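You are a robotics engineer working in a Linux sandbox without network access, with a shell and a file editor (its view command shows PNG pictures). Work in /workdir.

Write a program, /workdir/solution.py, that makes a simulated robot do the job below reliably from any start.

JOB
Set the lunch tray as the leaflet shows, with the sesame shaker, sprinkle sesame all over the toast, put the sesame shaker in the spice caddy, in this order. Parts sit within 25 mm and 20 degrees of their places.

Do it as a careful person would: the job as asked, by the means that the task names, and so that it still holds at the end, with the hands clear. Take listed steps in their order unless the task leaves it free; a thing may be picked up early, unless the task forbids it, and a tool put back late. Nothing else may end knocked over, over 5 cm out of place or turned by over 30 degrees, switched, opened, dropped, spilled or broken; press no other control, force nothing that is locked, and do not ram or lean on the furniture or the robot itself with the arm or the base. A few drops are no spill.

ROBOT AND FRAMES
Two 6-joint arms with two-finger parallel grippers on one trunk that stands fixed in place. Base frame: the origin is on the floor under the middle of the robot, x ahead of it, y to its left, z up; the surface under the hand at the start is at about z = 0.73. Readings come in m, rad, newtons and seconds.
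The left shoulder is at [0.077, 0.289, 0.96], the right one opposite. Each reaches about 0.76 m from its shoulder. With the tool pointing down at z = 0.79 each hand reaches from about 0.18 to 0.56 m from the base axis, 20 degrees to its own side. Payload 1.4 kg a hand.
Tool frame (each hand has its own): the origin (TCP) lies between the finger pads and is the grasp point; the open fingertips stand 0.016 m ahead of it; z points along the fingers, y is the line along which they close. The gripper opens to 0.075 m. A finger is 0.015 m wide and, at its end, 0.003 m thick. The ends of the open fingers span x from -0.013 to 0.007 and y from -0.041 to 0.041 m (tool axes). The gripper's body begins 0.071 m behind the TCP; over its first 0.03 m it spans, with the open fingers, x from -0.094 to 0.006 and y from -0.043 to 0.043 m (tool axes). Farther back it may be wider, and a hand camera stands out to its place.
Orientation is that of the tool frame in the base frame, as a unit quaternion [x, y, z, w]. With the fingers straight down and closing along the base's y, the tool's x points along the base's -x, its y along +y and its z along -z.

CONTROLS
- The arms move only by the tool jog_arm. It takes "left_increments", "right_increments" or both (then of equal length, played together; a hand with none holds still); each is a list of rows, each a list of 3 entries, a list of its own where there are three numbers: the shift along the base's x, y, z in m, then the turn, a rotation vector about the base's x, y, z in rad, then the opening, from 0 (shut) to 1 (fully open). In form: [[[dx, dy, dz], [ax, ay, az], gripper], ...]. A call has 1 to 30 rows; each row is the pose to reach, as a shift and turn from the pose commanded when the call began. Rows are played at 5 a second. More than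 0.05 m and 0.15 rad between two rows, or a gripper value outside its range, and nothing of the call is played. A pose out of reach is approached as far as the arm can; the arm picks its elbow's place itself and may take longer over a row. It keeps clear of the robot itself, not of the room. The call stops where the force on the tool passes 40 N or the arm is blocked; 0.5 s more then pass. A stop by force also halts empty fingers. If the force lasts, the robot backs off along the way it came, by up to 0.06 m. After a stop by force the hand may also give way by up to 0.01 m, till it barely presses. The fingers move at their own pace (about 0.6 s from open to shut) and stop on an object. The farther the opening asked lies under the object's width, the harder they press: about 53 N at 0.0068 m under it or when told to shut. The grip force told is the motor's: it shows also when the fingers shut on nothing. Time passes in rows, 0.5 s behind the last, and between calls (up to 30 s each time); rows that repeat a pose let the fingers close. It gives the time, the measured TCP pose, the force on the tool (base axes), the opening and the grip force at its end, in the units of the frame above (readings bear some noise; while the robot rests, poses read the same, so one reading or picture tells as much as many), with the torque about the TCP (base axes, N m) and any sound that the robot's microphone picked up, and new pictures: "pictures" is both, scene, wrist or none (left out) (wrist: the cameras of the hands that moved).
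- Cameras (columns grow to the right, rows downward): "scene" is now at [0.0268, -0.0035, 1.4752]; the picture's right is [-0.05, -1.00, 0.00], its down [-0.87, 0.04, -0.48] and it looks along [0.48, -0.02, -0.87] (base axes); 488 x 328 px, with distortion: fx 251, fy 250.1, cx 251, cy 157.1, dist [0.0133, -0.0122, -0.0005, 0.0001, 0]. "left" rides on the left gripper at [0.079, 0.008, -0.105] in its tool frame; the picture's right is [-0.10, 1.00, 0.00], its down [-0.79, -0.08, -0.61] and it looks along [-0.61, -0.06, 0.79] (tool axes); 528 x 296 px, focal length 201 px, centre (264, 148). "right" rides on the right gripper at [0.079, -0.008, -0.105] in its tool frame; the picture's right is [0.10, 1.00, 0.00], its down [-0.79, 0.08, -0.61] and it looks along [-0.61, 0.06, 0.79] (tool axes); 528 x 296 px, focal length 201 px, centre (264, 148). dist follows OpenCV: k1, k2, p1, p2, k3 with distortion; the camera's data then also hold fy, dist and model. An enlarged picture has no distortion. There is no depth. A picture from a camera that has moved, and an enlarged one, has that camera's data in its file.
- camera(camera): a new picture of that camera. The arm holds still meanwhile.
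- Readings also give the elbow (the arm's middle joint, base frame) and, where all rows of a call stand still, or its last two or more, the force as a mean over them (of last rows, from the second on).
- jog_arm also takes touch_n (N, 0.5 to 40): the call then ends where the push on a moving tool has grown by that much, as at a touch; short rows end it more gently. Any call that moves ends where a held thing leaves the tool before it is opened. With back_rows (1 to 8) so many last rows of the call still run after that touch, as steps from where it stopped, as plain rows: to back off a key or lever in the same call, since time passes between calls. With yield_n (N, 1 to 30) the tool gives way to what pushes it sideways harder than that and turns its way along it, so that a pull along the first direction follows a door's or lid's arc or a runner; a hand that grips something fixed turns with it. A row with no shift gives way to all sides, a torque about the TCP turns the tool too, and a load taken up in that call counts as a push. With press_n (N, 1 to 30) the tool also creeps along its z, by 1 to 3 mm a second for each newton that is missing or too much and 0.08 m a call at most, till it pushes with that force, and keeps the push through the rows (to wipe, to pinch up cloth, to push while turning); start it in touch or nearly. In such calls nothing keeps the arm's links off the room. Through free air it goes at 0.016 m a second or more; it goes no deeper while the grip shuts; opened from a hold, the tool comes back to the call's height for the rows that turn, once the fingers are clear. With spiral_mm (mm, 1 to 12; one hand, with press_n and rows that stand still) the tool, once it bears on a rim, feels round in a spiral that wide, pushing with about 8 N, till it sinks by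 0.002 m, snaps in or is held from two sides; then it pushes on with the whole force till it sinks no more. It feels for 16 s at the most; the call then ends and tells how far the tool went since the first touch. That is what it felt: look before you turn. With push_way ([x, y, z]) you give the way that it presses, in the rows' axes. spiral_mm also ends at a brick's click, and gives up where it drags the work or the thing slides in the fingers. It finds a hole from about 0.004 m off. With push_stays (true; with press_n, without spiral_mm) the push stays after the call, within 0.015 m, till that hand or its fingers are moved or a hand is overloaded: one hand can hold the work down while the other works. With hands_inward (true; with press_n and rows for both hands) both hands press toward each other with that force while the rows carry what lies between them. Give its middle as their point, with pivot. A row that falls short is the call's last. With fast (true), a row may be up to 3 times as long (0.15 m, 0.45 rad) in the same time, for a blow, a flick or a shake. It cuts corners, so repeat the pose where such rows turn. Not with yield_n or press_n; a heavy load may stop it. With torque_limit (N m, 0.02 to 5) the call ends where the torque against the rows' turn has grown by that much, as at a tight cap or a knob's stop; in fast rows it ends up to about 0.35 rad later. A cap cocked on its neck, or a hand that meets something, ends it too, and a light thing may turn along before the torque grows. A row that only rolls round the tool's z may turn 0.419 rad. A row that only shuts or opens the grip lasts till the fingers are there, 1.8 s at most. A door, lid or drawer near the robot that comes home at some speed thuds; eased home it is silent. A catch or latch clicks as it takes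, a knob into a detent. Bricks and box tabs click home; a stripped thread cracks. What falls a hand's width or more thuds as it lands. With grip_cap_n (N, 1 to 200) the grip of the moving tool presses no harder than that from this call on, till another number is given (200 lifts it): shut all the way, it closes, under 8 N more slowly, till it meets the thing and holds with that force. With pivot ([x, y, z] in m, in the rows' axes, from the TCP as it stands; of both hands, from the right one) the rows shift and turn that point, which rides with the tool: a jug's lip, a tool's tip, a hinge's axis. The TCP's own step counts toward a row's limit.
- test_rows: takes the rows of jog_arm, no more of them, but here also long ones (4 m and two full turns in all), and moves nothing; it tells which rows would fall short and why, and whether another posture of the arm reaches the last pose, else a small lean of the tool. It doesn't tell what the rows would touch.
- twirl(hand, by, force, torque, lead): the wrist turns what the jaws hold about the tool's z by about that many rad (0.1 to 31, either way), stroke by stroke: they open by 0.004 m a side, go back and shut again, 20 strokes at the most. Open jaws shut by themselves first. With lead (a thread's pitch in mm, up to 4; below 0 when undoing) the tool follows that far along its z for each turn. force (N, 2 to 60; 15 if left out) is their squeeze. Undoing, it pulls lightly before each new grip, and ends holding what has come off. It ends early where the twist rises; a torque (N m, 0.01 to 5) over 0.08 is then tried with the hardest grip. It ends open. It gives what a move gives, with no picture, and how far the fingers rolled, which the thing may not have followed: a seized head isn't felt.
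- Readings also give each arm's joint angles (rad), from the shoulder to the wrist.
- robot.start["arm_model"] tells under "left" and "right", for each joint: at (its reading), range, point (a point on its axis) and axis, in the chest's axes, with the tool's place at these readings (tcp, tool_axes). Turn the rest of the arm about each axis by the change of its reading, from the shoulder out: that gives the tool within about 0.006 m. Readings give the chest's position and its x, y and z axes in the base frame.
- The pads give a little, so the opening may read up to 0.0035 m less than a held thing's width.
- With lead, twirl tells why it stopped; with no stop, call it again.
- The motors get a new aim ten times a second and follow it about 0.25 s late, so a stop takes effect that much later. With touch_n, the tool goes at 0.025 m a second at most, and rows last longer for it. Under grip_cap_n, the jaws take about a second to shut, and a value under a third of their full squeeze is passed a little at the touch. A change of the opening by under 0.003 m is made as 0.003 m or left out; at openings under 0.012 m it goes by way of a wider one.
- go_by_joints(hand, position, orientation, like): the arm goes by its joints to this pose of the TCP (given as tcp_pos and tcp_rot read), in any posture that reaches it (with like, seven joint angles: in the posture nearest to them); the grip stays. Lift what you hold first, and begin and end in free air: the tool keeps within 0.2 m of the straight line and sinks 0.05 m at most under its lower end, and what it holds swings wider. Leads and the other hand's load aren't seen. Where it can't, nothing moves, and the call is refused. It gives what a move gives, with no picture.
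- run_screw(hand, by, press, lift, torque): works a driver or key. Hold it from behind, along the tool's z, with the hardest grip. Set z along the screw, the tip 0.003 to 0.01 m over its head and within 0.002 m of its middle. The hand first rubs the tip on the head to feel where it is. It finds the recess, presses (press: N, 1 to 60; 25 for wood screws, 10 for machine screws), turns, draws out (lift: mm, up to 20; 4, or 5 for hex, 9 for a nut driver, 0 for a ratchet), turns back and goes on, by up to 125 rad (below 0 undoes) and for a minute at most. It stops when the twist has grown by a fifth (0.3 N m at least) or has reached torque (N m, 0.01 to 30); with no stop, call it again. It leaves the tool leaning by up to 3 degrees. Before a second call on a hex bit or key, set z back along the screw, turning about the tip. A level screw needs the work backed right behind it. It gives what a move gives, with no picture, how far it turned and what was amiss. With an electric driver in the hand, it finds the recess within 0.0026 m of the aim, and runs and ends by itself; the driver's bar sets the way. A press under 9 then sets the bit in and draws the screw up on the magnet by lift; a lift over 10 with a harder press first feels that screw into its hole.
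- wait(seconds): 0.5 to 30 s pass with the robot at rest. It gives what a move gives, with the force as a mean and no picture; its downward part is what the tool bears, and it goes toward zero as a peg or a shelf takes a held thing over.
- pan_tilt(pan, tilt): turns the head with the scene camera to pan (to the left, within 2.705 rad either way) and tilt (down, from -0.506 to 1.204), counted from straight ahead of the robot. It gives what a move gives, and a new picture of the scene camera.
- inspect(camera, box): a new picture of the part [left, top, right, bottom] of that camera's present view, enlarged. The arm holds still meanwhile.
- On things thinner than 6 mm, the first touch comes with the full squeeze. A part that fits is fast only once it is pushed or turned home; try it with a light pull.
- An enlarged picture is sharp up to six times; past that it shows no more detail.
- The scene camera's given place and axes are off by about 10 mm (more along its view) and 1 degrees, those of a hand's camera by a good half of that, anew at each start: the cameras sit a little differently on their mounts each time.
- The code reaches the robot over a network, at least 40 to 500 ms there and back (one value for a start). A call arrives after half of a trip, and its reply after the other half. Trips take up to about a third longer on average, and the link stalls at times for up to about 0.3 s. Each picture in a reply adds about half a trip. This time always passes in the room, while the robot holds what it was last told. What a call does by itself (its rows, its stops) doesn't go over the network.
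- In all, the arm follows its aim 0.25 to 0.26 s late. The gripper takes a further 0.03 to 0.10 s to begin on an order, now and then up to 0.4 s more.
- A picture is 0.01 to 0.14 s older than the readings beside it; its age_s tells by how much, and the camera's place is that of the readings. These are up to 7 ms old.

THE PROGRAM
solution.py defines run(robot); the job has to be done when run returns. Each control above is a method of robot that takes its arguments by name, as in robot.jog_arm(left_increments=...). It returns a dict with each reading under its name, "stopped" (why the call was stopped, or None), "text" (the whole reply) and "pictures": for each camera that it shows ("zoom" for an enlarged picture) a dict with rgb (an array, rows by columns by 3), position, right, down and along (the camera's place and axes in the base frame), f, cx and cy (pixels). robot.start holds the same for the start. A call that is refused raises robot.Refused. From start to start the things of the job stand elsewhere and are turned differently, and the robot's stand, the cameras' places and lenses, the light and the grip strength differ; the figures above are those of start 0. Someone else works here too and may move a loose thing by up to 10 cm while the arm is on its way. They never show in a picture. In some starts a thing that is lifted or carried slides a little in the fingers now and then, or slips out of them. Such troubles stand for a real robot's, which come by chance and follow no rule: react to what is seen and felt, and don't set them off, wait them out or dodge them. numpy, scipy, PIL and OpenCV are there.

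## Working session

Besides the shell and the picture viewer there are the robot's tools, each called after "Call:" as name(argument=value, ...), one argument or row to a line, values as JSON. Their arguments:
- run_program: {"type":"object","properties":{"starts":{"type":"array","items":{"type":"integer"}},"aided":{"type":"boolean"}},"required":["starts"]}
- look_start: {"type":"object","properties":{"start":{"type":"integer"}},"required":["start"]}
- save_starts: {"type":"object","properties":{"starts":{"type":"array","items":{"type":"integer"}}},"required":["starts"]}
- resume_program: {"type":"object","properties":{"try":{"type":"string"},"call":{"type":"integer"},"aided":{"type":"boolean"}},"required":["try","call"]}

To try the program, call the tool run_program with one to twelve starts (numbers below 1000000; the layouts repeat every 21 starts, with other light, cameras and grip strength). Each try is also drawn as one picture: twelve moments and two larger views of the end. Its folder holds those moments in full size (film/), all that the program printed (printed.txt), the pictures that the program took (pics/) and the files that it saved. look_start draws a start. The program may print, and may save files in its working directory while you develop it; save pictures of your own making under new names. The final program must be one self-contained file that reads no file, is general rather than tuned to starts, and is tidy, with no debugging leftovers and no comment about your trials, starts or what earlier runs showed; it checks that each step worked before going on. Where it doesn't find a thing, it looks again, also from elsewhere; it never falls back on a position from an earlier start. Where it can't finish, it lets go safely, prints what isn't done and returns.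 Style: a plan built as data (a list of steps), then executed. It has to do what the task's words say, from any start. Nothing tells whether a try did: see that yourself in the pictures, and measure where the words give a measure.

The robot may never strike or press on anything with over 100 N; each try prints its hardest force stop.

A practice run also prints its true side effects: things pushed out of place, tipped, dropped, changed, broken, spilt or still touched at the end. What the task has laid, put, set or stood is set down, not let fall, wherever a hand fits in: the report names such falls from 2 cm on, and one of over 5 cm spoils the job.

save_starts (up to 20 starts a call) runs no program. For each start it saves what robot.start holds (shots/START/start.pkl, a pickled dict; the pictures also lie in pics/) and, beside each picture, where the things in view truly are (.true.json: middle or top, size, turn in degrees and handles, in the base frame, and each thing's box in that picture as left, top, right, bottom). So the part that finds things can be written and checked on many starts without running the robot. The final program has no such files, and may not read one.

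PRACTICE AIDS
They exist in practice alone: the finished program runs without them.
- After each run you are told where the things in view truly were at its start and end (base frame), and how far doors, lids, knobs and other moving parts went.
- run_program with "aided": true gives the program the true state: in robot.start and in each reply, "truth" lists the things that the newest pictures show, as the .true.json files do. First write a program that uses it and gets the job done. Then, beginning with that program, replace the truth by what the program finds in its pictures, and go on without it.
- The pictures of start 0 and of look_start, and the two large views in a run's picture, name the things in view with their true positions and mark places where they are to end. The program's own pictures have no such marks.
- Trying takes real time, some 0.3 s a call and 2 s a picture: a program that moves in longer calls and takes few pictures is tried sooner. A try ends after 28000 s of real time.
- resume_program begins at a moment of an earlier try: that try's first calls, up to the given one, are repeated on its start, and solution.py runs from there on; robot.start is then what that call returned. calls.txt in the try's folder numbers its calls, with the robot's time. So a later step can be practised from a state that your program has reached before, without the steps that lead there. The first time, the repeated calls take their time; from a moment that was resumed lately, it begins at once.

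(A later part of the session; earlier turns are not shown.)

```bash
cd /workdir; cat src/a_base.py src/b_things.py
```

```text
"""Sets a school lunch tray as its leaflet shows, sprinkles sesame on the toast, stows the shaker."""
from itertools import chain as concatenated
from itertools import product
from operator import itemgetter
from typing import Callable, NamedTuple

import cv2
import numpy as np
from scipy.linalg import block_diag
from scipy.optimize import differential_evolution, least_squares
from scipy.spatial.transform import Rotation

# ---------------------------------------------------------------- geometry

TABLE = 0.73
TABLE_LOW, TABLE_HIGH = np.array([0.15, -0.74]), np.array([0.88, 0.62])
UP = np.array([0.0, 0.0, 1.0])
DOWN = np.diag([-1.0, 1.0, -1.0])
SIDE = {"left": 1.0, "right": -1.0}


class Trouble(Exception):
    """Something isn't as expected; the step has to start again from a fresh look."""


class Slip(Trouble):
    """The thing that is named has left the fingers."""

    def __str__(self):
        return f"the {self.args[0]} slipped out of the fingers"


def turn(vector):
    return Rotation.from_rotvec(vector).as_matrix()


def rotvec(matrix):
    return Rotation.from_matrix(matrix).as_rotvec()


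def about(axis, angle):
    """Rotation matrices about the x (0), y (1) or z (2) axis, for one angle or an array of them."""
    angle = np.asarray(angle, float)
    m = np.zeros(angle.shape + (3, 3))
    i, j = (axis + 1) % 3, (axis + 2) % 3
    m[..., axis, axis] = 1.0
    m[..., i, i] = m[..., j, j] = np.cos(angle)
    m[..., j, i] = np.sin(angle)
    m[..., i, j] = -np.sin(angle)
    return m


def frame(position=(0.0, 0.0, 0.0), rotation=np.eye(3)):
    """Homogeneous transforms, for one pose or arrays of them."""
    position, rotation = np.asarray(position, float), np.asarray(rotation, float)
    m = np.zeros(np.broadcast_shapes(position.shape[:-1], rotation.shape[:-2]) + (4, 4))
    m[..., :3, :3], m[..., :3, 3], m[..., 3, 3] = rotation, position, 1.0
    return m


def inverse(pose):
    back = np.swapaxes(pose[..., :3, :3], -1, -2)
    return frame(-(back @ pose[..., :3, 3:])[..., 0], back)


def apply(pose, points):
    return np.asarray(points) @ np.swapaxes(pose[..., :3, :3], -1, -2) + (
        pose[..., None, :3, 3] if pose.ndim > 2 else pose[:3, 3])


def shifted(pose, vector):
    return frame(pose[..., :3, 3] + vector, pose[..., :3, :3])


def nudged(pose, twist):
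    """The pose shifted by twist[:3] and turned about its own origin by twist[3:] (base axes)."""
    return frame(pose[:3, 3] + twist[:3], turn(twist[3:]) @ pose[:3, :3])


def gap(start, end):
    """The twist that nudges start onto end."""
    return np.r_[end[:3, 3] - start[:3, 3], rotvec(end[:3, :3] @ start[:3, :3].T)]


def yaw_of(pose):
    return np.arctan2(pose[1, 0], pose[0, 0])


def tilt_of(pose):
    return np.arccos(np.clip(pose[..., 2, 2], -1, 1))


def upright(pose):
    """The pose turned the shortest way till its z is vertical."""
    axis = np.cross(pose[:3, 2], UP)
    return nudged(pose, np.r_[0, 0, 0, axis * tilt_of(pose) / max(np.linalg.norm(axis), 1e-9)])


def looseness(shift, rise, tilt, spin, lever=(0.0, 0.0, 0.0)):
    """The covariance of a pose that may shift, and turn about a point at that lever from its origin."""
    carry = np.eye(6)
    carry[:3, 3:] = np.cross(np.eye(3), lever)
    return carry @ np.diag(np.maximum([shift, shift, rise, tilt, tilt, spin], 1e-5) ** 2) @ carry.T


def wrap(angle, period=2 * np.pi):
    return (angle + period / 2) % period - period / 2


def unit(vector):
    return vector / np.linalg.norm(vector, axis=-1, keepdims=True)


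def ramp(value, low, high):
    return np.clip((value - low) / (high - low), 0.0, 1.0)


def circle(radius, z, count=72, x=0.0):
    a = np.arange(count) * 2 * np.pi / count
    return np.c_[x + radius * np.cos(a), radius * np.sin(a), np.full(count, z)]


def lathe(*profile):
    return np.vstack([circle(radius, z) for radius, z in profile])


def oblong(half_x, half_y, corner, z, x=0.0):
    """Points round a rectangle with rounded corners."""
    a = np.linspace(0, np.pi / 2, 7)
    arc = np.c_[half_x - corner + corner * np.cos(a), half_y - corner + corner * np.sin(a)]
    t = np.linspace(0, 1, 6, endpoint=False)
    quarter = np.vstack([arc, np.c_[t * (half_x - corner), np.full(6, half_y)],
                         np.c_[np.full(6, half_x), t * (half_y - corner)]])
    flat = np.vstack([quarter * sign for sign in ((1, 1), (-1, 1), (-1, -1), (1, -1))])
    return np.c_[flat[:, 0] + x, flat[:, 1], np.full(len(flat), z)]


def grid(xs, ys, zs):
    return np.stack(np.meshgrid(xs, ys, zs), -1).reshape(-1, 3).astype(float)


# ---------------------------------------------------------------- the things

TRAY_FLOOR = 0.004
CADDY_FLOOR = 0.005
HANDLE_X = -0.020
MILK_TOP = 0.072
HOLE_RADIUS = 0.00375
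STRAW_RADIUS = 0.0028
SEAT = 0.003


class Shape:
    """What a thing looks like, in its own frame (origin under its middle).

    outlines: (colour, points) whose convex hull is seen as an edge of that colour.
    probes:   (colour, weight, points at one height) that tell it from everything else.
    period:   the turn after which it looks the same; None for round things.
    """

    def __init__(self, outlines, probes, period=None, needs=0.5, hides=True):
        self.outlines, self.probes, self.period, self.needs, self.hides = outlines, probes, period, needs, hides
        self.points = np.vstack([points for _, points in outlines])


def disc(radius, z):
    return lathe(*[(r, z) for r in np.linspace(0.2, 1, 5) * radius])


def line(x0, x1, y, z):
    return grid(np.linspace(x0, x1, 40), np.atleast_1d(y), [z])


def carton(top):
    return np.vstack([oblong(0.027, 0.027, 0.001, z) for z in (0.0, top)])


BOTTLE = lathe((0.021, 0.0), (0.021, 0.053), (0.0118, 0.078), (0.0118, 0.086))
COLLAR = lathe((0.0118, 0.078), (0.0118, 0.086))
CUP = lathe((0.026, 0.0335), (0.018, 0.0))
TUBE = lathe((STRAW_RADIUS, 0.0), (STRAW_RADIUS, 0.125))

SHAPES = {
    "tray": Shape(
        [("yellow", np.vstack([oblong(0.180, 0.140, 0.028, 0.016), oblong(0.178, 0.138, 0.026, 0.0)]))],
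        [("yellow", 1.0, oblong(0.174, 0.134, 0.02, 0.016)), ("yellow", -1.0, oblong(0.190, 0.150, 0.03, 0.016))],
        np.pi, needs=0.4, hides=False),
    "leaflet": Shape(
        [("pale", np.vstack([grid([-0.21, 0.21], [0.0], [0.0]), grid([-0.21, 0.21], [0.12], [0.265])]))],
        [("pale", 0.5, line(-0.2, 0.2, 0.008, 0.0)), ("pale", -0.5, line(-0.2, 0.2, -0.008, 0.0)),
         ("pale", 0.5, grid([-0.203, 0.203], [0.02], [0.044])), ("pale", -0.5, grid([-0.218, 0.218], [0.02], [0.044]))],
        2 * np.pi),
    "plate": Shape(
        [("pale", lathe((0.094, 0.020), (0.0933, 0.017)))],
        [("pale", 1.0, circle(0.090, 0.020)), ("pale", -1.0, circle(0.104, 0.012))], needs=0.45),
    "toast": Shape(
        [("crumb", oblong(0.061, 0.056, 0.012, 0.020))],
        [("pale", -1.0, oblong(0.056, 0.051, 0.008, 0.020)), ("pale", 1.0, oblong(0.067, 0.062, 0.040, 0.018))],
        np.pi, needs=0.3, hides=False),
    "bowl": Shape(
        [("pale", lathe((0.056, 0.057), (0.049, 0.020), (0.032, 0.0)))],
        [("pale", 0.5, circle(0.054, 0.057)), ("red", 0.5, disc(0.036, 0.042)), ("pale", -0.5, circle(0.066, 0.05))]),
    "salad": Shape(
        [("pale", lathe((0.044, 0.035), (0.0345, 0.005)))],
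        [("pale", 1.0, circle(0.041, 0.035)), ("pale", -0.8, circle(0.053, 0.03)), ("red", -1.0, disc(0.03, 0.035)),
         ("blue", -3.0, disc(0.035, 0.035))]),
    "milk": Shape(
        [("carton", carton(MILK_TOP)), ("blue", circle(0.008, 0.072))],
        [("blue", 0.6, circle(0.006, 0.072)), ("blue", -2.0, lathe((0.012, 0.072), (0.018, 0.072))),
         ("pale", 0.2, circle(0.014, 0.072)), ("pale", 0.3, oblong(0.024, 0.024, 0.001, 0.072)),
         ("pale", -0.3, oblong(0.031, 0.031, 0.001, 0.072))],
        np.pi / 2),
    "mandarin": Shape(
        [("orange", lathe((0.012, 0.039), (0.0205, 0.0353), (0.0246, 0.0295), (0.027, 0.020), (0.0246, 0.0105),
                          (0.0205, 0.0047), (0.012, 0.0)))],
        [("orange", 1.0, lathe((0.015, 0.022), (0.021, 0.022))), ("orange", -1.0, circle(0.036, 0.022))]),
    "jelly": Shape(
        [("cup", CUP), ("purple", circle(0.0085, 0.0335))],
        [("purple", 0.4, disc(0.006, 0.034)), ("pale", 0.3, circle(0.013, 0.034)), ("purple", -0.3, circle(0.013, 0.034)),
         ("purple", 0.3, circle(0.0195, 0.034))]),
    "spoon": Shape(
        [("green", np.vstack([oblong(0.0545, 0.006, 0.004, z, HANDLE_X) for z in (0.001, 0.007)])),
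         ("pale", circle(0.016, 0.007) * [1.25, 1, 1] + [0.0555, 0, 0])],
        [("green", 0.7, line(-0.07, 0.03, 0.0, 0.005)), ("green", -0.7, line(-0.07, 0.03, [-0.014, 0.014], 0.005)),
         ("pale", 0.3, disc(0.012, 0.005) + [0.056, 0, 0])],
        2 * np.pi, hides=False),
    "straw": Shape(
        [("red", TUBE)],
        [probe for z in (0.036, 0.046, 0.07, 0.09, 0.112, 0.121)
         for probe in (("red", 1 / 6, circle(0.0005, z)), ("red", -1 / 6, circle(0.011, z)))]
        + [("red", -0.2, circle(0.0005, z)) for z in (0.012, 0.022, 0.132, 0.14)],
        needs=0.4),
    "shaker": Shape(
        [("collar", COLLAR)],
        [("moss", 1.0, circle(0.0108, 0.082)), ("moss", -1.2, circle(0.019, 0.084)), ("moss", -0.7, circle(0.003, 0.085))],
        needs=0.35, hides=False),
    "caddy": Shape(
        [("dark", np.vstack([oblong(0.049, 0.039, 0.008, z) for z in (0.0, 0.020)]))],
        [("dark", 0.5, oblong(0.044, 0.034, 0.006, 0.012)), ("dark", 0.5, oblong(0.025, 0.018, 0.006, 0.012)),
         ("dark", -1.0, oblong(0.062, 0.052, 0.012, 0.012))],
        np.pi, needs=0.4),
}


class Solid(NamedTuple):
    """An upright prism with rounded corners, in its thing's frame; with a wall, only its rim."""
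    half_x: float
    half_y: float
    corner: float
    top: float
    wall: float = 0.0
    x: float = 0.0
    y: float = 0.0


def cylinder(radius, top):
    return [Solid(radius, radius, radius, top)]


SOLIDS = {
    "tray": [Solid(0.180, 0.140, 0.028, TRAY_FLOOR), Solid(0.180, 0.140, 0.028, 0.016, wall=0.007)],
    "leaflet": [Solid(0.215, 0.1, 0.0, 0.09 * (k + 1), y=0.095 + 0.02 * k) for k in range(3)],
    "plate": cylinder(0.094, 0.020),
    "toast": [Solid(0.063, 0.060, 0.012, 0.022)],
    "bowl": cylinder(0.056, 0.057),
    "salad": cylinder(0.044, 0.036),
    "milk": [Solid(0.027, 0.027, 0.001, 0.072)],
    "mandarin": cylinder(0.027, 0.040),
    "jelly": cylinder(0.026, 0.034),
    "spoon": [Solid(0.0755, 0.007, 0.004, 0.008), Solid(0.020, 0.016, 0.016, 0.008, x=0.0555)],
    "rest": [Solid(0.006, 0.016, 0.0, 0.005, x=x) for x in (-0.040, 0.025)],
    "straw": cylinder(0.007, 0.125),
    "holder": cylinder(0.028, 0.030),
    "shaker": cylinder(0.021, 0.086),
    "caddy": [Solid(0.050, 0.040, 0.008, CADDY_FLOOR), Solid(0.050, 0.040, 0.008, 0.022, wall=0.006)],
    "robot": [Solid(0.16, 0.44, 0.0, 0.13)],
}


HULLS = {
    "straw": grid([0.0], [0.0], [0.0, 0.03, 0.06]),
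    "shaker": np.vstack([circle(0.021, 0.0, 8), circle(0.021, 0.058, 8), circle(0.012, 0.086, 4)]),
}


class Hold(NamedTuple):
    """How a thing is gripped: at one of some points of its own frame, with the fingers closing along its y."""
    points: list
    depth: float            # how far the fingertips reach past that point
    width: float
    opening: float
    force: float
    spins: int              # the turns about its axis that leave it the same
    flare: float = 0.0      # how far the gripped wall leans outward
    leans: tuple = (0.0,)   # how far the fingers may lean against the gripped faces
    askew: tuple = ((0, 0, 0),)  # turns by which the open fingers may miss the faces; shutting, they turn the thing
    speed: float = 0.03     # metres per row while it is carried
    sag: float = 0.08       # how far it may have tipped in the fingers since it was last seen
    frail: bool = False     # whether the first touch of a shutting grip would crush it


HOLDS = {
    "tray": Hold([(x, 0.1375, 0.016) for x in np.array([0, -1, 1, -2, 2, -3, 3]) * 0.015], 0.008, 0.004, 0.018, 200, 2,
                 flare=0.12),
    "plate": Hold([(0, 0.0925, 0.020)], 0.012, 0.003, 0.020, 200, 36, flare=0.3, speed=0.02),
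    "bowl": Hold([(0, 0.0545, 0.057)], 0.013, 0.003, 0.020, 200, 24, flare=0.19, speed=0.016),
    "salad": Hold([(0, 0.0415, 0.035)], 0.012, 0.003, 0.019, 200, 24, flare=0.3, speed=0.02,
                  askew=((0, 0, 0), (-0.45, 0, 0), (-0.6, 0, 0), (-0.75, 0, 0))),
    "milk": Hold([(0, 0, 0.050)], 0.014, 0.054, 0.075, 8, 4, askew=((0, 0, 0), (0, 0, 0.22), (0, 0, -0.22))),
    "mandarin": Hold([(0, 0, 0.021)], 0.011, 0.054, 0.072, 6, 24),
    "jelly": Hold([(0, 0, 0.032)], 0.013, 0.052, 0.070, 6, 24),
    "spoon": Hold([(x, 0, 0.004) for x in (-0.005, -0.018, -0.060)], 0.004, 0.012, 0.026, 25, 1,
                  leans=tuple(np.linspace(-0.72, 0.72, 13))),
    "straw": Hold([(0, 0, 0.108), (0, 0, 0.094)], 0.012, 0.006, 0.026, 200, 24, frail=True),
    "shaker": Hold([(0, 0, 0.052)], 0.014, 0.042, 0.066, 25, 24, sag=0.01),
}


class Fall(NamedTuple):
    """A tall thing that may topple. Lying, it is handled as a thing of its own, whose x runs to the top."""
    radius: float
    length: float
    looks: list  # (colour, what a pixel counts without and with it, points whose convex hull shows it)
    grips: list  # where it may be taken, from its foot

    @property
    def lying(self):
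        return frame([-self.length / 2, 0, self.radius], about(1, np.pi / 2))


FALLS = {
    "milk": Fall(0.027, MILK_TOP, [("carton", (-0.7, 1.0), carton(MILK_TOP)), ("blue", (-0.1, 0.7), carton(0.02))],
                 [0.046, 0.036, 0.026]),
    "straw": Fall(0.003, 0.125, [("red", (-0.4, 1.0), TUBE)], [0.078, 0.072, 0.066, 0.098, 0.115]),
    "jelly": Fall(0.022, 0.034, [("cup", (-0.7, 1.0), CUP), ("pale", (-0.05, 0.7), circle(0.026, 0.0335))], [0.031]),
    "shaker": Fall(0.021, 0.086, [("glass", (-0.7, 1.0), BOTTLE), ("moss", (-0.2, 1.5), COLLAR)],
                   [0.050, 0.038, 0.026, 0.014]),
}


def fallen(name):
    return "fallen " + name


def describe_fallen(name, fall):
    half, radius, hold = fall.length / 2, fall.radius, HOLDS[name]
    SHAPES[fallen(name)] = Shape([(colour, apply(fall.lying, points)) for colour, _, points in fall.looks], [],
                                 2 * np.pi, hides=False)
    SOLIDS[fallen(name)] = [Solid(half, radius, radius / 3, 2 * radius)]
    hold = hold._replace(points=[(x - half, 0, radius * height) for x in fall.grips for height in (1.0, 1.3)],
                         opening=min(hold.opening, hold.width + 0.018), spins=1, leans=(0.0, 0.3, -0.3), sag=0.05)
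    if name == "straw":
        hold = hold._replace(points=hold.points[::2], depth=0.0045, opening=0.018, spins=2, leans=(0.0,))
    HOLDS[fallen(name)] = hold


for item in FALLS.items():
    describe_fallen(*item)


def riders(name, poses):
    """What lies on the named thing or sticks in it."""
    return [rider for rider, carrier, within in (("toast", "plate", 0.05), ("straw", "milk", 0.028)) if carrier == name
            and rider in poses and name in poses and np.linalg.norm((poses[rider] - poses[name])[:2, 3]) < within]


def without(poses, name):
    """All things but one and its riders."""
    return {other: pose for other, pose in poses.items() if other not in (name, *riders(name, poses))}
```

```bash
cd /workdir; cat src/c_vision.py src/d_arm.py
```

```text
# ---------------------------------------------------------------- pictures

TRAY_HUE = np.array([1.0, 0.81, 0.29])
MAP_CELL = 0.005
NEAR = 0.13  # edges that are nearer to a camera are measured in steps of more than a pixel


class View:
    """A picture with its pinhole camera; the camera's frame has x right, y down and z along."""

    def __init__(self, picture, gains=(1.0, 1.0, 1.0), pose=None):
        self.rgb = np.minimum(picture["rgb"] * np.float32(gains), 255)
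        self.given = frame(picture["position"], Rotation.from_matrix(
            np.c_[picture["right"], picture["down"], picture["along"]]).as_matrix())
        self.pose = self.given if pose is None else pose
        self.f, self.centre = picture["f"], np.array([picture["cx"], picture["cy"]]) - 0.5
        self.size = np.array(self.rgb.shape[1::-1])
        self.blocked = np.zeros(self.rgb.shape[:2], np.float32)
        self.layers = {}

    def local(self, points):
        return (np.asarray(points) - self.pose[:3, 3]) @ self.pose[:3, :3]

    def project(self, points):
        p = self.local(points)
        return self.f * p[..., :2] / np.maximum(p[..., 2:], 1e-3) + self.centre

    def rays(self, pixels):
        p = (np.asarray(pixels, float) - self.centre) / self.f
        return unit(np.concatenate([p, np.ones_like(p[..., :1])], -1) @ self.pose[:3, :3].T)

    def on_level(self, pixels, z):
        rays = self.rays(pixels)
        return self.pose[:3, 3] + rays * ((z - self.pose[2, 3]) / rays[..., 2:])

    def mask(self, points, margin=0):
        """Where the convex hull of the points lies in the picture."""
        mask = np.zeros(self.rgb.shape[:2], np.uint8)
        points = points[self.local(points)[:, 2] > 0.01]
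        if len(points) > 2:
            hull = cv2.convexHull(np.round(self.project(points)).astype(np.int32))
            cv2.fillConvexPoly(mask, hull, 1)
            if margin:
                cv2.polylines(mask, [hull], True, 1, 2 * margin)
        return mask.astype(np.float32)

    def block(self, points, margin=3):
        self.blocked = np.maximum(self.blocked, self.mask(points, margin))

    def layer(self, colour):
        """How much each pixel is of that colour, from 0 to 1."""
        if not self.layers:
            r, g, b = np.moveaxis(cv2.GaussianBlur(self.rgb, (0, 0), 0.6) + 3.0, -1, 0)
            gr, br = g / r, b / r
            wood = (abs(gr - 0.70) < 0.05) & (abs(br - 0.42) < 0.08)
            level = np.median(r[wood]) if wood.mean() > 0.02 else 150.0
            near = [cv2.blur(x.astype(np.float32), (int(self.f / 4), int(self.f / 4))) for x in (wood * r, wood)]
            shade = r * (near[1] + 0.02) / (near[0] + 0.02 * level)
            m = self.layers
            m["blue"] = ramp(br, 0.85, 1.1) * ramp(b / g, 1.06, 1.22) * ramp(b, 30, 50)
            m["purple"] = ramp(b / g, 1.12, 1.35) * ramp(gr, 0.95, 0.82) * ramp(br, 0.7, 0.9)
            m["green"] = ramp(gr, 0.92, 1.2) * ramp(g / b, 1.1, 1.25)
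            m["pale"] = ramp(br, 0.53, 0.72) * ramp(r / level, 0.4, 0.55) * ramp(gr, 0.72, 0.8) * (1 - m["green"])
            m["yellow"] = ramp(gr - br, 0.37, 0.47) * ramp(gr, 0.70, 0.75) * ramp(gr, 1.1, 1.02)
            glare = ramp(r, 225, 250)
            m["orange"] = ramp(gr - 0.1 * glare, 0.63, 0.56) * ramp(br - 0.1 * glare, 0.32, 0.22) * ramp(gr - br, 0.17, 0.25)
            m["red"] = ramp(gr, 0.56, 0.42) * ramp(gr - br, 0.27, 0.19) * ramp(br, 0.7, 0.55)
            m["rosy"] = ramp(gr, 0.78, 0.62)
            m["dark"] = ramp(shade, 0.85, 0.65) * ramp(gr, 0.88, 0.8) * ramp(gr, 0.45, 0.52) * ramp(br, 0.2, 0.27)
            m["moss"] = ramp(gr, 0.8, 1.05) * ramp(g / b, 1.1, 1.25) * ramp(r / level, 0.85, 0.6)
            m["collar"] = np.maximum(m["green"], ramp(np.maximum(r, g) / level, 0.25, 0.15))
            m["glass"] = ramp(br + 1.2 * gr, 1.44, 1.64) * ramp(r, 250, 220)
            m["crumb"] = 1 - m["pale"]
            m["carton"] = np.minimum(m["pale"] + m["blue"], 1)
            m["cup"] = np.minimum(m["pale"] + m["purple"], 1)
        return self.layers[colour]

    def plan_view(self, image, z, corner, shape, cell):
        """The image as it would lie on the level z: rows along the base's y, columns along its x."""
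        k = np.array([[self.f, 0, self.centre[0]], [0, self.f, self.centre[1]], [0, 0, 1]])
        plane = np.c_[[cell, 0, 0], [0, cell, 0], np.r_[corner, z] - self.pose[:3, 3]]
        return cv2.warpPerspective(image, k @ self.pose[:3, :3].T @ plane, tuple(shape),
                                   flags=cv2.INTER_LINEAR | cv2.WARP_INVERSE_MAP)


def sample(image, pixels, outside=0.0):
    pixels = np.asarray(pixels, np.float32)
    flat = pixels.reshape(-1, pixels.shape[-2], 2)
    values = cv2.remap(image, flat, None, cv2.INTER_LINEAR, borderValue=outside)
    return values.reshape(pixels.shape[:-1] + image.shape[2:])


def stitch(tiles):
    """One picture from enlarged parts of one camera's view."""
    f = tiles[0]["f"]
    spans = np.array([np.array([-t["cx"], -t["cy"], t["rgb"].shape[1] - t["cx"], t["rgb"].shape[0] - t["cy"]])
                      * f / t["f"] for t in tiles])
    low = spans[:, :2].min(0)
    size = (spans[:, 2:].max(0) - low).astype(int)
    rgb = np.zeros((size[1], size[0], 3), np.uint8)
    for t in tiles:
        k = f / t["f"]
        move = np.array([[k, 0, k * (0.5 - t["cx"]) - low[0] - 0.5], [0, k, k * (0.5 - t["cy"]) - low[1] - 0.5]])
        cv2.warpAffine(t["rgb"], move, tuple(size), rgb, cv2.INTER_LINEAR, cv2.BORDER_TRANSPARENT)
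    return dict(tiles[0], rgb=rgb, f=f, cx=-low[0], cy=-low[1])


def white_balance(picture):
    """Gains that give the tray its usual hue."""
    rgb = picture["rgb"].reshape(-1, 3).astype(float) + 1
    hue = rgb / rgb[:, :1]
    tray = (hue[:, 1] - hue[:, 2] > 0.44) & (abs(hue[:, 1] - 0.81) < 0.1) & (rgb[:, 0] > 100) & (rgb[:, 0] < 250)
    return TRAY_HUE / np.median(hue[tray], 0) if tray.sum() > 500 else np.ones(3)


def table_top(view, known):
    """The known map of the table with what a view adds to it: rows along the base's y, columns along its x."""
    bare = np.uint8((view.layer("glass") < 0.05) & (view.blocked == 0))
    bare = cv2.morphologyEx(bare, cv2.MORPH_OPEN, np.ones((int(view.f / 20),) * 2))
    edges, _ = cv2.findContours(bare, cv2.RETR_EXTERNAL, cv2.CHAIN_APPROX_SIMPLE)
    wood = cv2.fillPoly(np.zeros_like(bare), [max(edges, key=cv2.contourArea)], 1)
    plan = view.plan_view(wood, TABLE, TABLE_LOW, ((TABLE_HIGH - TABLE_LOW) / MAP_CELL).astype(int), MAP_CELL)
    inland = cv2.dilate(cv2.erode(plan, np.ones((21, 21))), np.ones((17, 17)))  # without the legs and the edge
    top = np.maximum(inland, known).astype(np.float32)
    return cv2.fillConvexPoly(top, cv2.convexHull(cv2.findNonZero(top)), 1) if top.any() else top


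def on_table(top, points):
    return sample(top, (points[..., :2] - TABLE_LOW) / MAP_CELL) > 0.5


def specks(plan):
    """Where a picture of the toast shows small spots that are darker or bluer than what is round them."""
    smooth = cv2.GaussianBlur(plan, (0, 0), 0.8)
    ground = cv2.medianBlur(np.clip(smooth, 0, 255).astype(np.uint8), 13).astype(np.float32)
    contrast = np.maximum(ground[..., 0] - smooth[..., 0], smooth[..., 2] - ground[..., 2]) / (ground[..., 0] + 10)
    return np.argwhere((contrast > 0.1) & (contrast == cv2.dilate(contrast, np.ones((3, 3)))))[:, ::-1]


def sticks_out(view, milk):
    """Whether a straw is seen to stand in the milk's hole."""
    leans = np.linspace(-0.2, 0.2, 17)
    ways = grid(leans, leans, [1.0])[:, None] * np.linspace(0.008, 0.045, 12)[:, None]
    return sample(view.layer("rosy"), view.project(apply(milk, ways + MILK_TOP * UP))).mean(1).max() > 0.55


def detect(view, name, low, high, z, yaws=None):
    """How well the best upright pose of a thing with its middle between two corners matches, and that pose."""
    shape = SHAPES[name]
    radius = max(np.linalg.norm(points[:, :2], axis=1).max() for _, _, points in shape.probes)
    cell = 0.005 if radius > 0.15 else 0.0025
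    reach = int(radius / cell) + 2
    corner = np.asarray(low) - reach * cell
    size = ((np.asarray(high) - low) / cell).astype(int) + 2 * reach + 1
    free = 1 - view.blocked
    plans = [[view.plan_view(image, z + points[0, 2], corner, size, cell) for image in (view.layer(colour) * free, free)]
             for colour, _, points in shape.probes]
    if yaws is None:
        yaws = [0.0] if shape.period is None else np.arange(0, shape.period, 2.0 / reach)
    best = (-np.inf, None)
    for yaw in yaws:
        total = 0.0
        for (plan, shown), (_, weight, points) in zip(plans, shape.probes):
            cells = np.round(points @ about(2, yaw).T / cell).astype(int) + reach
            kernel = np.zeros((2 * reach + 1,) * 2, np.float32)
            np.add.at(kernel, (cells[:, 1], cells[:, 0]), 1 / len(points))
            match, share = (cv2.matchTemplate(image, kernel, cv2.TM_CCORR) for image in (plan, shown))
            total = total + weight * match / np.maximum(0.8 * share + 0.2, 0.6 if weight > 0 else 0.0)
        _, score, _, at = cv2.minMaxLoc(total)
        if score > best[0]:
            best = (score, frame(np.r_[low + np.array(at) * cell, z], about(2, yaw)))
    return best


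def outline(view, points, spacing=5.0, most=70):
    """Points on the seen edge of a convex body, with their outward directions in the picture."""
    points = points[view.local(points)[:, 2] > 0.02]
    if len(points) < 3:
        return np.zeros((0, 3)), np.zeros((0, 2))
    pixels = view.project(points)
    ring = cv2.convexHull(pixels.astype(np.float32), returnPoints=False).ravel()
    ahead = np.roll(ring, -1)
    steps = pixels[ahead] - pixels[ring]
    lengths = np.linalg.norm(steps, axis=1) + 1e-9
    ends = np.cumsum(lengths)
    along = np.linspace(0, ends[-1], int(np.clip(ends[-1] / spacing, 16, 1500)), endpoint=False)
    k = np.searchsorted(ends, along, "right")
    share = 1 - (ends[k] - along) / lengths[k]
    found = points[ring[k]] + share[:, None] * (points[ahead[k]] - points[ring[k]])
    normals = steps[k] @ [[0, -1], [1, 0]] / lengths[k, None]
    pixels = view.project(found)
    inside = np.flatnonzero(np.all((pixels > 4) & (pixels < view.size - 5), 1))
    inside = inside[::len(inside) // most + 1]
    return found[inside], normals[inside]


def visible_edges(view, poses, names):
    """(name, colour, points, normals) of each outline, without what the robot or a nearer thing hides."""
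    edges, hidden = [], view.blocked
    order = sorted(poses, key=lambda n: np.inf if n == "tray" else np.linalg.norm(
        apply(poses[n], SHAPES[n].points).mean(0) - view.pose[:3, 3]))
    for name in order:
        for colour, points in SHAPES[name].outlines if name in names else []:
            found, normals = outline(view, apply(poses[name], points))
            if len(found):
                free = sample(hidden, view.project(found)) < 0.5
                if free.sum() > 3:
                    edges.append((name, colour, found[free], normals[free]))
        if SHAPES[name].hides:
            hidden = np.maximum(hidden, view.mask(apply(poses[name], SHAPES[name].points), 2))
    return edges


def find_edges(view, colour, points, normals, reach):
    """How far out along each normal the colour ends (pixels), and how clearly."""
    steps = np.arange(-reach - 3, reach + 3.1, 0.5)
    pixels = view.project(points)
    profile = sample(view.layer(colour), pixels[:, None] + steps[:, None] * normals[:, None])
    drop = (profile[:, 1:-11] + profile[:, 3:-9] - profile[:, 9:-3] - profile[:, 11:-1]) / 2
    k = np.argmax(drop * np.exp(-0.5 * (steps[6:-6] / reach) ** 2), 1)
    offset, clarity = steps[6:-6][k], drop[np.arange(len(k)), k]
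    fine = np.arange(-3, 3.1, 0.5)
    rgb = sample(view.rgb, pixels[:, None] + (offset[:, None] + fine)[..., None] * normals[:, None])
    change = rgb[:, -3:].mean(1) - rgb[:, :3].mean(1)
    slope = np.maximum(np.einsum("nkc,nc->nk", np.diff(rgb, axis=1), change), 0) ** 2
    offset = offset + slope @ (fine[1:] - 0.25) / (slope.sum(1) + 1e-9)
    return offset, clarity * (sample(view.blocked, pixels + offset[:, None] * normals, 1.0) < 0.5)


def align(view, poses, span):
    """Turns the view's camera by up to span (rad) so that the known things lie on their edges."""
    edges = visible_edges(view, poses, [n for n in poses if n != "leaflet"])
    steps = np.linspace(-span, span, 2 * int(span / 0.012) + 1)
    turns = grid(steps, steps, steps[::3] - steps[::3].mean())
    matrices, score = turn(turns), -2.0 * np.sum((turns / span) ** 2, 1)
    for _, colour, points, normals in edges:
        p = view.local(points[::2]) @ matrices
        pixels = view.f * p[..., :2] / np.maximum(p[..., 2:], 1e-3) + view.centre
        layer = cv2.GaussianBlur(view.layer(colour), (0, 0), 1.5)
        seen = sample(view.blocked, pixels, 1.0) < 0.5
        score += (seen * (sample(layer, pixels - 3 * normals[::2]) - sample(layer, pixels + 3 * normals[::2]))).sum(1)
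    view.pose = view.pose @ frame(rotation=matrices[np.argmax(score)])


def fit(view, poses, spreads, camera=None, reaches=(8, 5, 3, 2, 2)):
    """Moves the things, and the camera if it has a prior, till the outlines lie on the picture's edges.

    spreads gives, for each thing to use, how far its pose may be off (the covariance of a twist);
    camera is (expected pose, 6 x 6 covariance). Returns the new poses, the share of each outline that
    was found and the number of its points in view, and the information that the picture gave on the camera.
    """
    poses, first, names = dict(poses), dict(poses), list(spreads)
    column = {name: 6 + 6 * k for k, name in enumerate(names)}
    size = 6 + 6 * len(names)
    prior = block_diag(np.zeros((6, 6)), *[np.linalg.inv(spreads[name]) for name in names])
    expected, trust = (view.pose, np.eye(6) * 1e14) if camera is None else (camera[0], np.linalg.inv(camera[1]))
    for reach in reaches:
        blocks, seen = [], {name: np.zeros(2) for name in names}
        for name, colour, points, normals in visible_edges(view, poses, names):
            p = view.local(points)
            scale = np.clip(NEAR / p[:, 2:], 1, 3)
            offset, clarity = find_edges(view, colour, points, normals * scale, reach)
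            seen[name] += np.sum((clarity > 0.25) & (abs(offset) < 1.5)), len(points)
            pull = np.c_[normals, -np.sum(normals * p[:, :2], 1) / p[:, 2]] @ view.pose[:3, :3].T
            pull *= view.f / p[:, 2:] / scale
            rows = np.zeros((len(points), size))
            rows[:, :6] = -np.c_[pull, np.cross(points - view.pose[:3, 3], pull)]
            rows[:, column[name]:column[name] + 6] = np.c_[pull, np.cross(points - poses[name][:3, 3], pull)]
            blocks.append((rows, offset, ramp(clarity, 0.15, 0.45)))
        back = prior @ np.concatenate([np.zeros(6)] + [gap(poses[n], first[n]) for n in names])
        step = np.zeros(size)
        for tolerance in (reach, reach / 2, reach / 3, reach / 4):
            normal, right = prior.copy(), back.copy()
            for rows, offset, weight in blocks:
                weight = weight / (1 + ((offset - rows @ step) / max(tolerance, 0.7)) ** 2) ** 2
                mean, share = weight @ rows, 1 / (weight.sum() + 10.0)  # blur widens a whole outline alike
                normal += rows.T @ (rows * weight[:, None]) - share * np.outer(mean, mean)
                right += rows.T @ (offset * weight) - share * mean * (weight @ offset)
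            shown = normal[:6, :6] - normal[:6, 6:] @ np.linalg.solve(normal[6:, 6:], normal[6:, :6])
            normal[:6, :6] += trust
            right[:6] += trust @ gap(view.pose, expected)
            step = np.linalg.solve(normal, right)
        view.pose = nudged(view.pose, step[:6])
        for name in names:
            poses[name] = nudged(poses[name], step[column[name]:column[name] + 6])
    return poses, {name: (hits / max(count, 1), count) for name, (hits, count) in seen.items()}, shown



# ---------------------------------------------------------------- things that have fallen

def evidence(view, name, poses, top):
    """For each of a thing's looks, how much each pixel tells for it or against it; known things tell nothing."""
    def masks(names, margin):
        return [view.mask(apply(poses[other], SHAPES[other].points), margin) for other in names if other in poses]

    beyond = ~on_table(top, view.on_level(np.indices(view.size).T, TABLE))
    margin = int(view.f / 250) + 1
    known = np.max([view.blocked, beyond, *masks(set(SHAPES) - {"tray", "caddy", "plate", "toast"}, margin)], 0)
    china = np.clip(sum(masks(["plate"], margin)) - sum(masks(["toast"], 0)), 0, 1)
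    return [np.interp(view.layer(colour), (0, 1), weights) * (1 - known) * (1 - china * (colour not in ("red", "blue", "moss")))
            for colour, weights, _ in FALLS[name].looks]


def likely_points(view, name, poses, top):
    """The points of the table where a view shows most of a thing's colour, and little of it round about."""
    size = view.f * FALLS[name].length / np.linalg.norm(view.pose[:3, 3] - view.on_level(view.centre, TABLE))
    shown = np.maximum(evidence(view, name, poses, top), 0).sum(0)
    blobs = cv2.GaussianBlur(shown, (0, 0), size / 4) - cv2.GaussianBlur(shown, (0, 0), size / 2)
    peaks = np.argwhere(blobs == cv2.dilate(blobs, np.ones((int(size), int(size)))))
    return view.on_level(peaks[np.argsort(-blobs[tuple(peaks.T)])[:3], ::-1], TABLE + FALLS[name].radius)


def best_pose(views, name, point, poses, top):
    """How well a thing near a point matches some views, about 1 at best, and in which pose, lying or not."""
    fall = FALLS[name]
    sights = [(view, image * (np.linalg.norm(point - view.pose[:3, 3]) / view.f) ** 2, points[::4])
              for view in views for image, (_, _, points) in zip(evidence(view, name, poses, top), fall.looks)]

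    def pose_of(x):
        rotation = about(2, x[3]) @ about(1, x[4])
        foot = point[:2] + x[:2] - rotation[:2, 2] * fall.length / 2
        return frame(np.r_[foot, TABLE + x[2] - np.min(sights[0][2] @ rotation[2])], rotation)

    def misfit(x):
        pose, area = pose_of(x), 0.0
        for view, image, points in sights:
            hull = cv2.convexHull(np.round(view.project(apply(pose, points))).astype(np.int32))
            (u0, v0), (u1, v1) = np.clip([hull.min((0, 1)), hull.max((0, 1)) + 1], 0, view.size)
            if u1 > u0 and v1 > v0:
                mask = cv2.fillConvexPoly(np.zeros((v1 - v0, u1 - u0), np.float32), hull - [u0, v0], 1)
                area += np.sum(image[v0:v1, u0:u1] * mask)
        return x[2] - area / (2 * fall.radius * fall.length * len(views))

    bounds = [(-0.05, 0.05), (-0.05, 0.05), (0.0, 0.04), (-4.0, 4.0), (0.0, 2.2)]
    result = differential_evolution(misfit, bounds, strategy="rand1bin", maxiter=150, popsize=12, tol=0.005,
                                    mutation=(0.3, 0.8), recombination=0.9, seed=0, polish=False)
    return -result.fun, pose_of(result.x)

# ---------------------------------------------------------------- the robot's build

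OPENING = 0.075
WRIST_TO_TCP = np.array([0.044, 0.0, 0.1665])
UPPER_ARM, FOREARM, FOREARM_BEND, WRIST_LINK = 0.264, 0.25224, 0.2402, 0.074
JOINT_LOW = np.array([-2.583, -1.536, 0.035, -1.536, 0.035, -2.059])
JOINT_HIGH = np.array([3.019, 2.059, 3.054, 1.536, 3.107, 2.059])
FINGERTIP = np.array([0.005, 0.0017, 0.016])
# A finger's sections: z, x from, x to, thickness.
FINGER = np.array([[0.016, -0.008, 0.006, 0.003], [-0.004, -0.020, 0.007, 0.007], [-0.056, -0.094, 0.009, 0.026],
                   [-0.075, -0.094, 0.009, 0.029]])


def shoulder(hand):
    return np.array([0.06, 0.3 * SIDE[hand], 0.96])


def chain(hand, joints):
    """The tool's pose, and a point on each joint's axis with that axis, for any array of joint angles."""
    s, q = SIDE[hand], np.moveaxis(np.asarray(joints, float), -1, 0)
    links = (([0, 0, 0], 2, -s, q[0]), ([0.02, 0, 0], 1, 1, q[1]), ([0, 0, UPPER_ARM], 1, 1, q[2]),
             ([-0.06, 0, 0.245], 1, 1, q[3]), ([0, 0, WRIST_LINK], 0, -s, q[4] - np.pi / 2), ([0, 0, 0], 2, -s, q[5]))
    pose, points, axes = frame(shoulder(hand)), [], []
    for offset, axis, sign, angle in links:
        pose = pose @ frame(offset, about(axis, sign * angle))
        points.append(pose[..., :3, 3])
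        axes.append(sign * pose[..., :3, axis])
    return pose @ frame(WRIST_TO_TCP), np.stack(points, -2), np.stack(axes, -2)


def joints_for(hand, tool):
    """Joint angles for tool poses, and the room (rad) that is left to the nearest limit; below 0 is out of reach."""
    s, rotation = SIDE[hand], tool[..., :3, :3]
    wrist = tool[..., :3, 3] - rotation @ WRIST_TO_TCP - shoulder(hand)
    azimuth = np.arctan2(wrist[..., 1], wrist[..., 0])
    local = about(2, -azimuth) @ rotation
    pitch = np.arctan2(local[..., 0, 2], local[..., 2, 2]) % (2 * np.pi)
    out = np.hypot(wrist[..., 0], wrist[..., 1]) - 0.02 - WRIST_LINK * np.sin(pitch)
    up = wrist[..., 2] - WRIST_LINK * np.cos(pitch)
    stretch = (out ** 2 + up ** 2 - UPPER_ARM ** 2 - FOREARM ** 2) / (2 * UPPER_ARM * FOREARM)
    bend = np.arccos(np.clip(stretch, -1, 1))
    lift = np.arctan2(out, up) - np.arctan2(FOREARM * np.sin(bend), UPPER_ARM + FOREARM * np.cos(bend))
    joints = np.stack([-s * azimuth, lift, bend + FOREARM_BEND, pitch - lift - bend - FOREARM_BEND,
                       np.pi / 2 + s * np.arcsin(np.clip(local[..., 1, 2], -1, 1)),
                       -s * np.arctan2(local[..., 1, 0], local[..., 1, 1])], -1)
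    room = np.minimum(joints - JOINT_LOW, JOINT_HIGH - joints).min(-1)
    return joints, np.minimum(room, 1.5 * (0.97 - stretch))


def finger_corners(width, side):
    return np.array([[x, side * (width / 2 + y), z] for z, x0, x1, thick in FINGER for x in (x0, x1) for y in (0, thick)])


BODY_CORNERS = grid([-0.094, 0.009], [-0.045, 0.045], [-0.071, -0.105])


def fingertips_in(view):
    """The pixels of the two open fingers' tips, seen against the tray."""
    warmth = cv2.GaussianBlur(view.rgb[..., 0] - view.rgb[..., 2], (0, 0), 0.8)
    fingers = cv2.morphologyEx((warmth < 0.33 * np.median(warmth)).astype(np.uint8), cv2.MORPH_OPEN, np.ones((2, 2)))
    _, parts = cv2.connectedComponents(fingers)
    tips = []
    for half in np.array_split(np.arange(view.size[0]), 2):
        foot = parts[-3, half]
        if not foot.any():
            return None
        v, u = np.nonzero(parts == np.bincount(foot[foot > 0]).argmax())
        top = v <= v.min() + 2
        tips.append([u[top].mean(), v.min() + 2.5 - top.sum() / (v == v.min() + 2).sum()])
    return np.array(tips)


def fit_mount(view, tool, width):
    """The camera's true pose on the hand, from where it sees the fingertips; None if they aren't seen."""
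    pixels = fingertips_in(view)
    if pixels is None:
        return None
    given = inverse(tool) @ view.given
    tips = np.array([(FINGERTIP + [0, width / 2, 0]) * [1, side, 1] for side in (-1, 1)])
    spread = np.array([0.008, 0.008, 0.008, 0.01, 0.01, 0.01])

    def misfit(twist):
        view.pose = nudged(given, twist)
        return np.r_[(view.project(tips) - pixels).ravel() / 0.7, twist / spread]

    result = least_squares(misfit, np.zeros(6), x_scale=spread)
    return nudged(given, result.x) if result.cost < 40 else None
```

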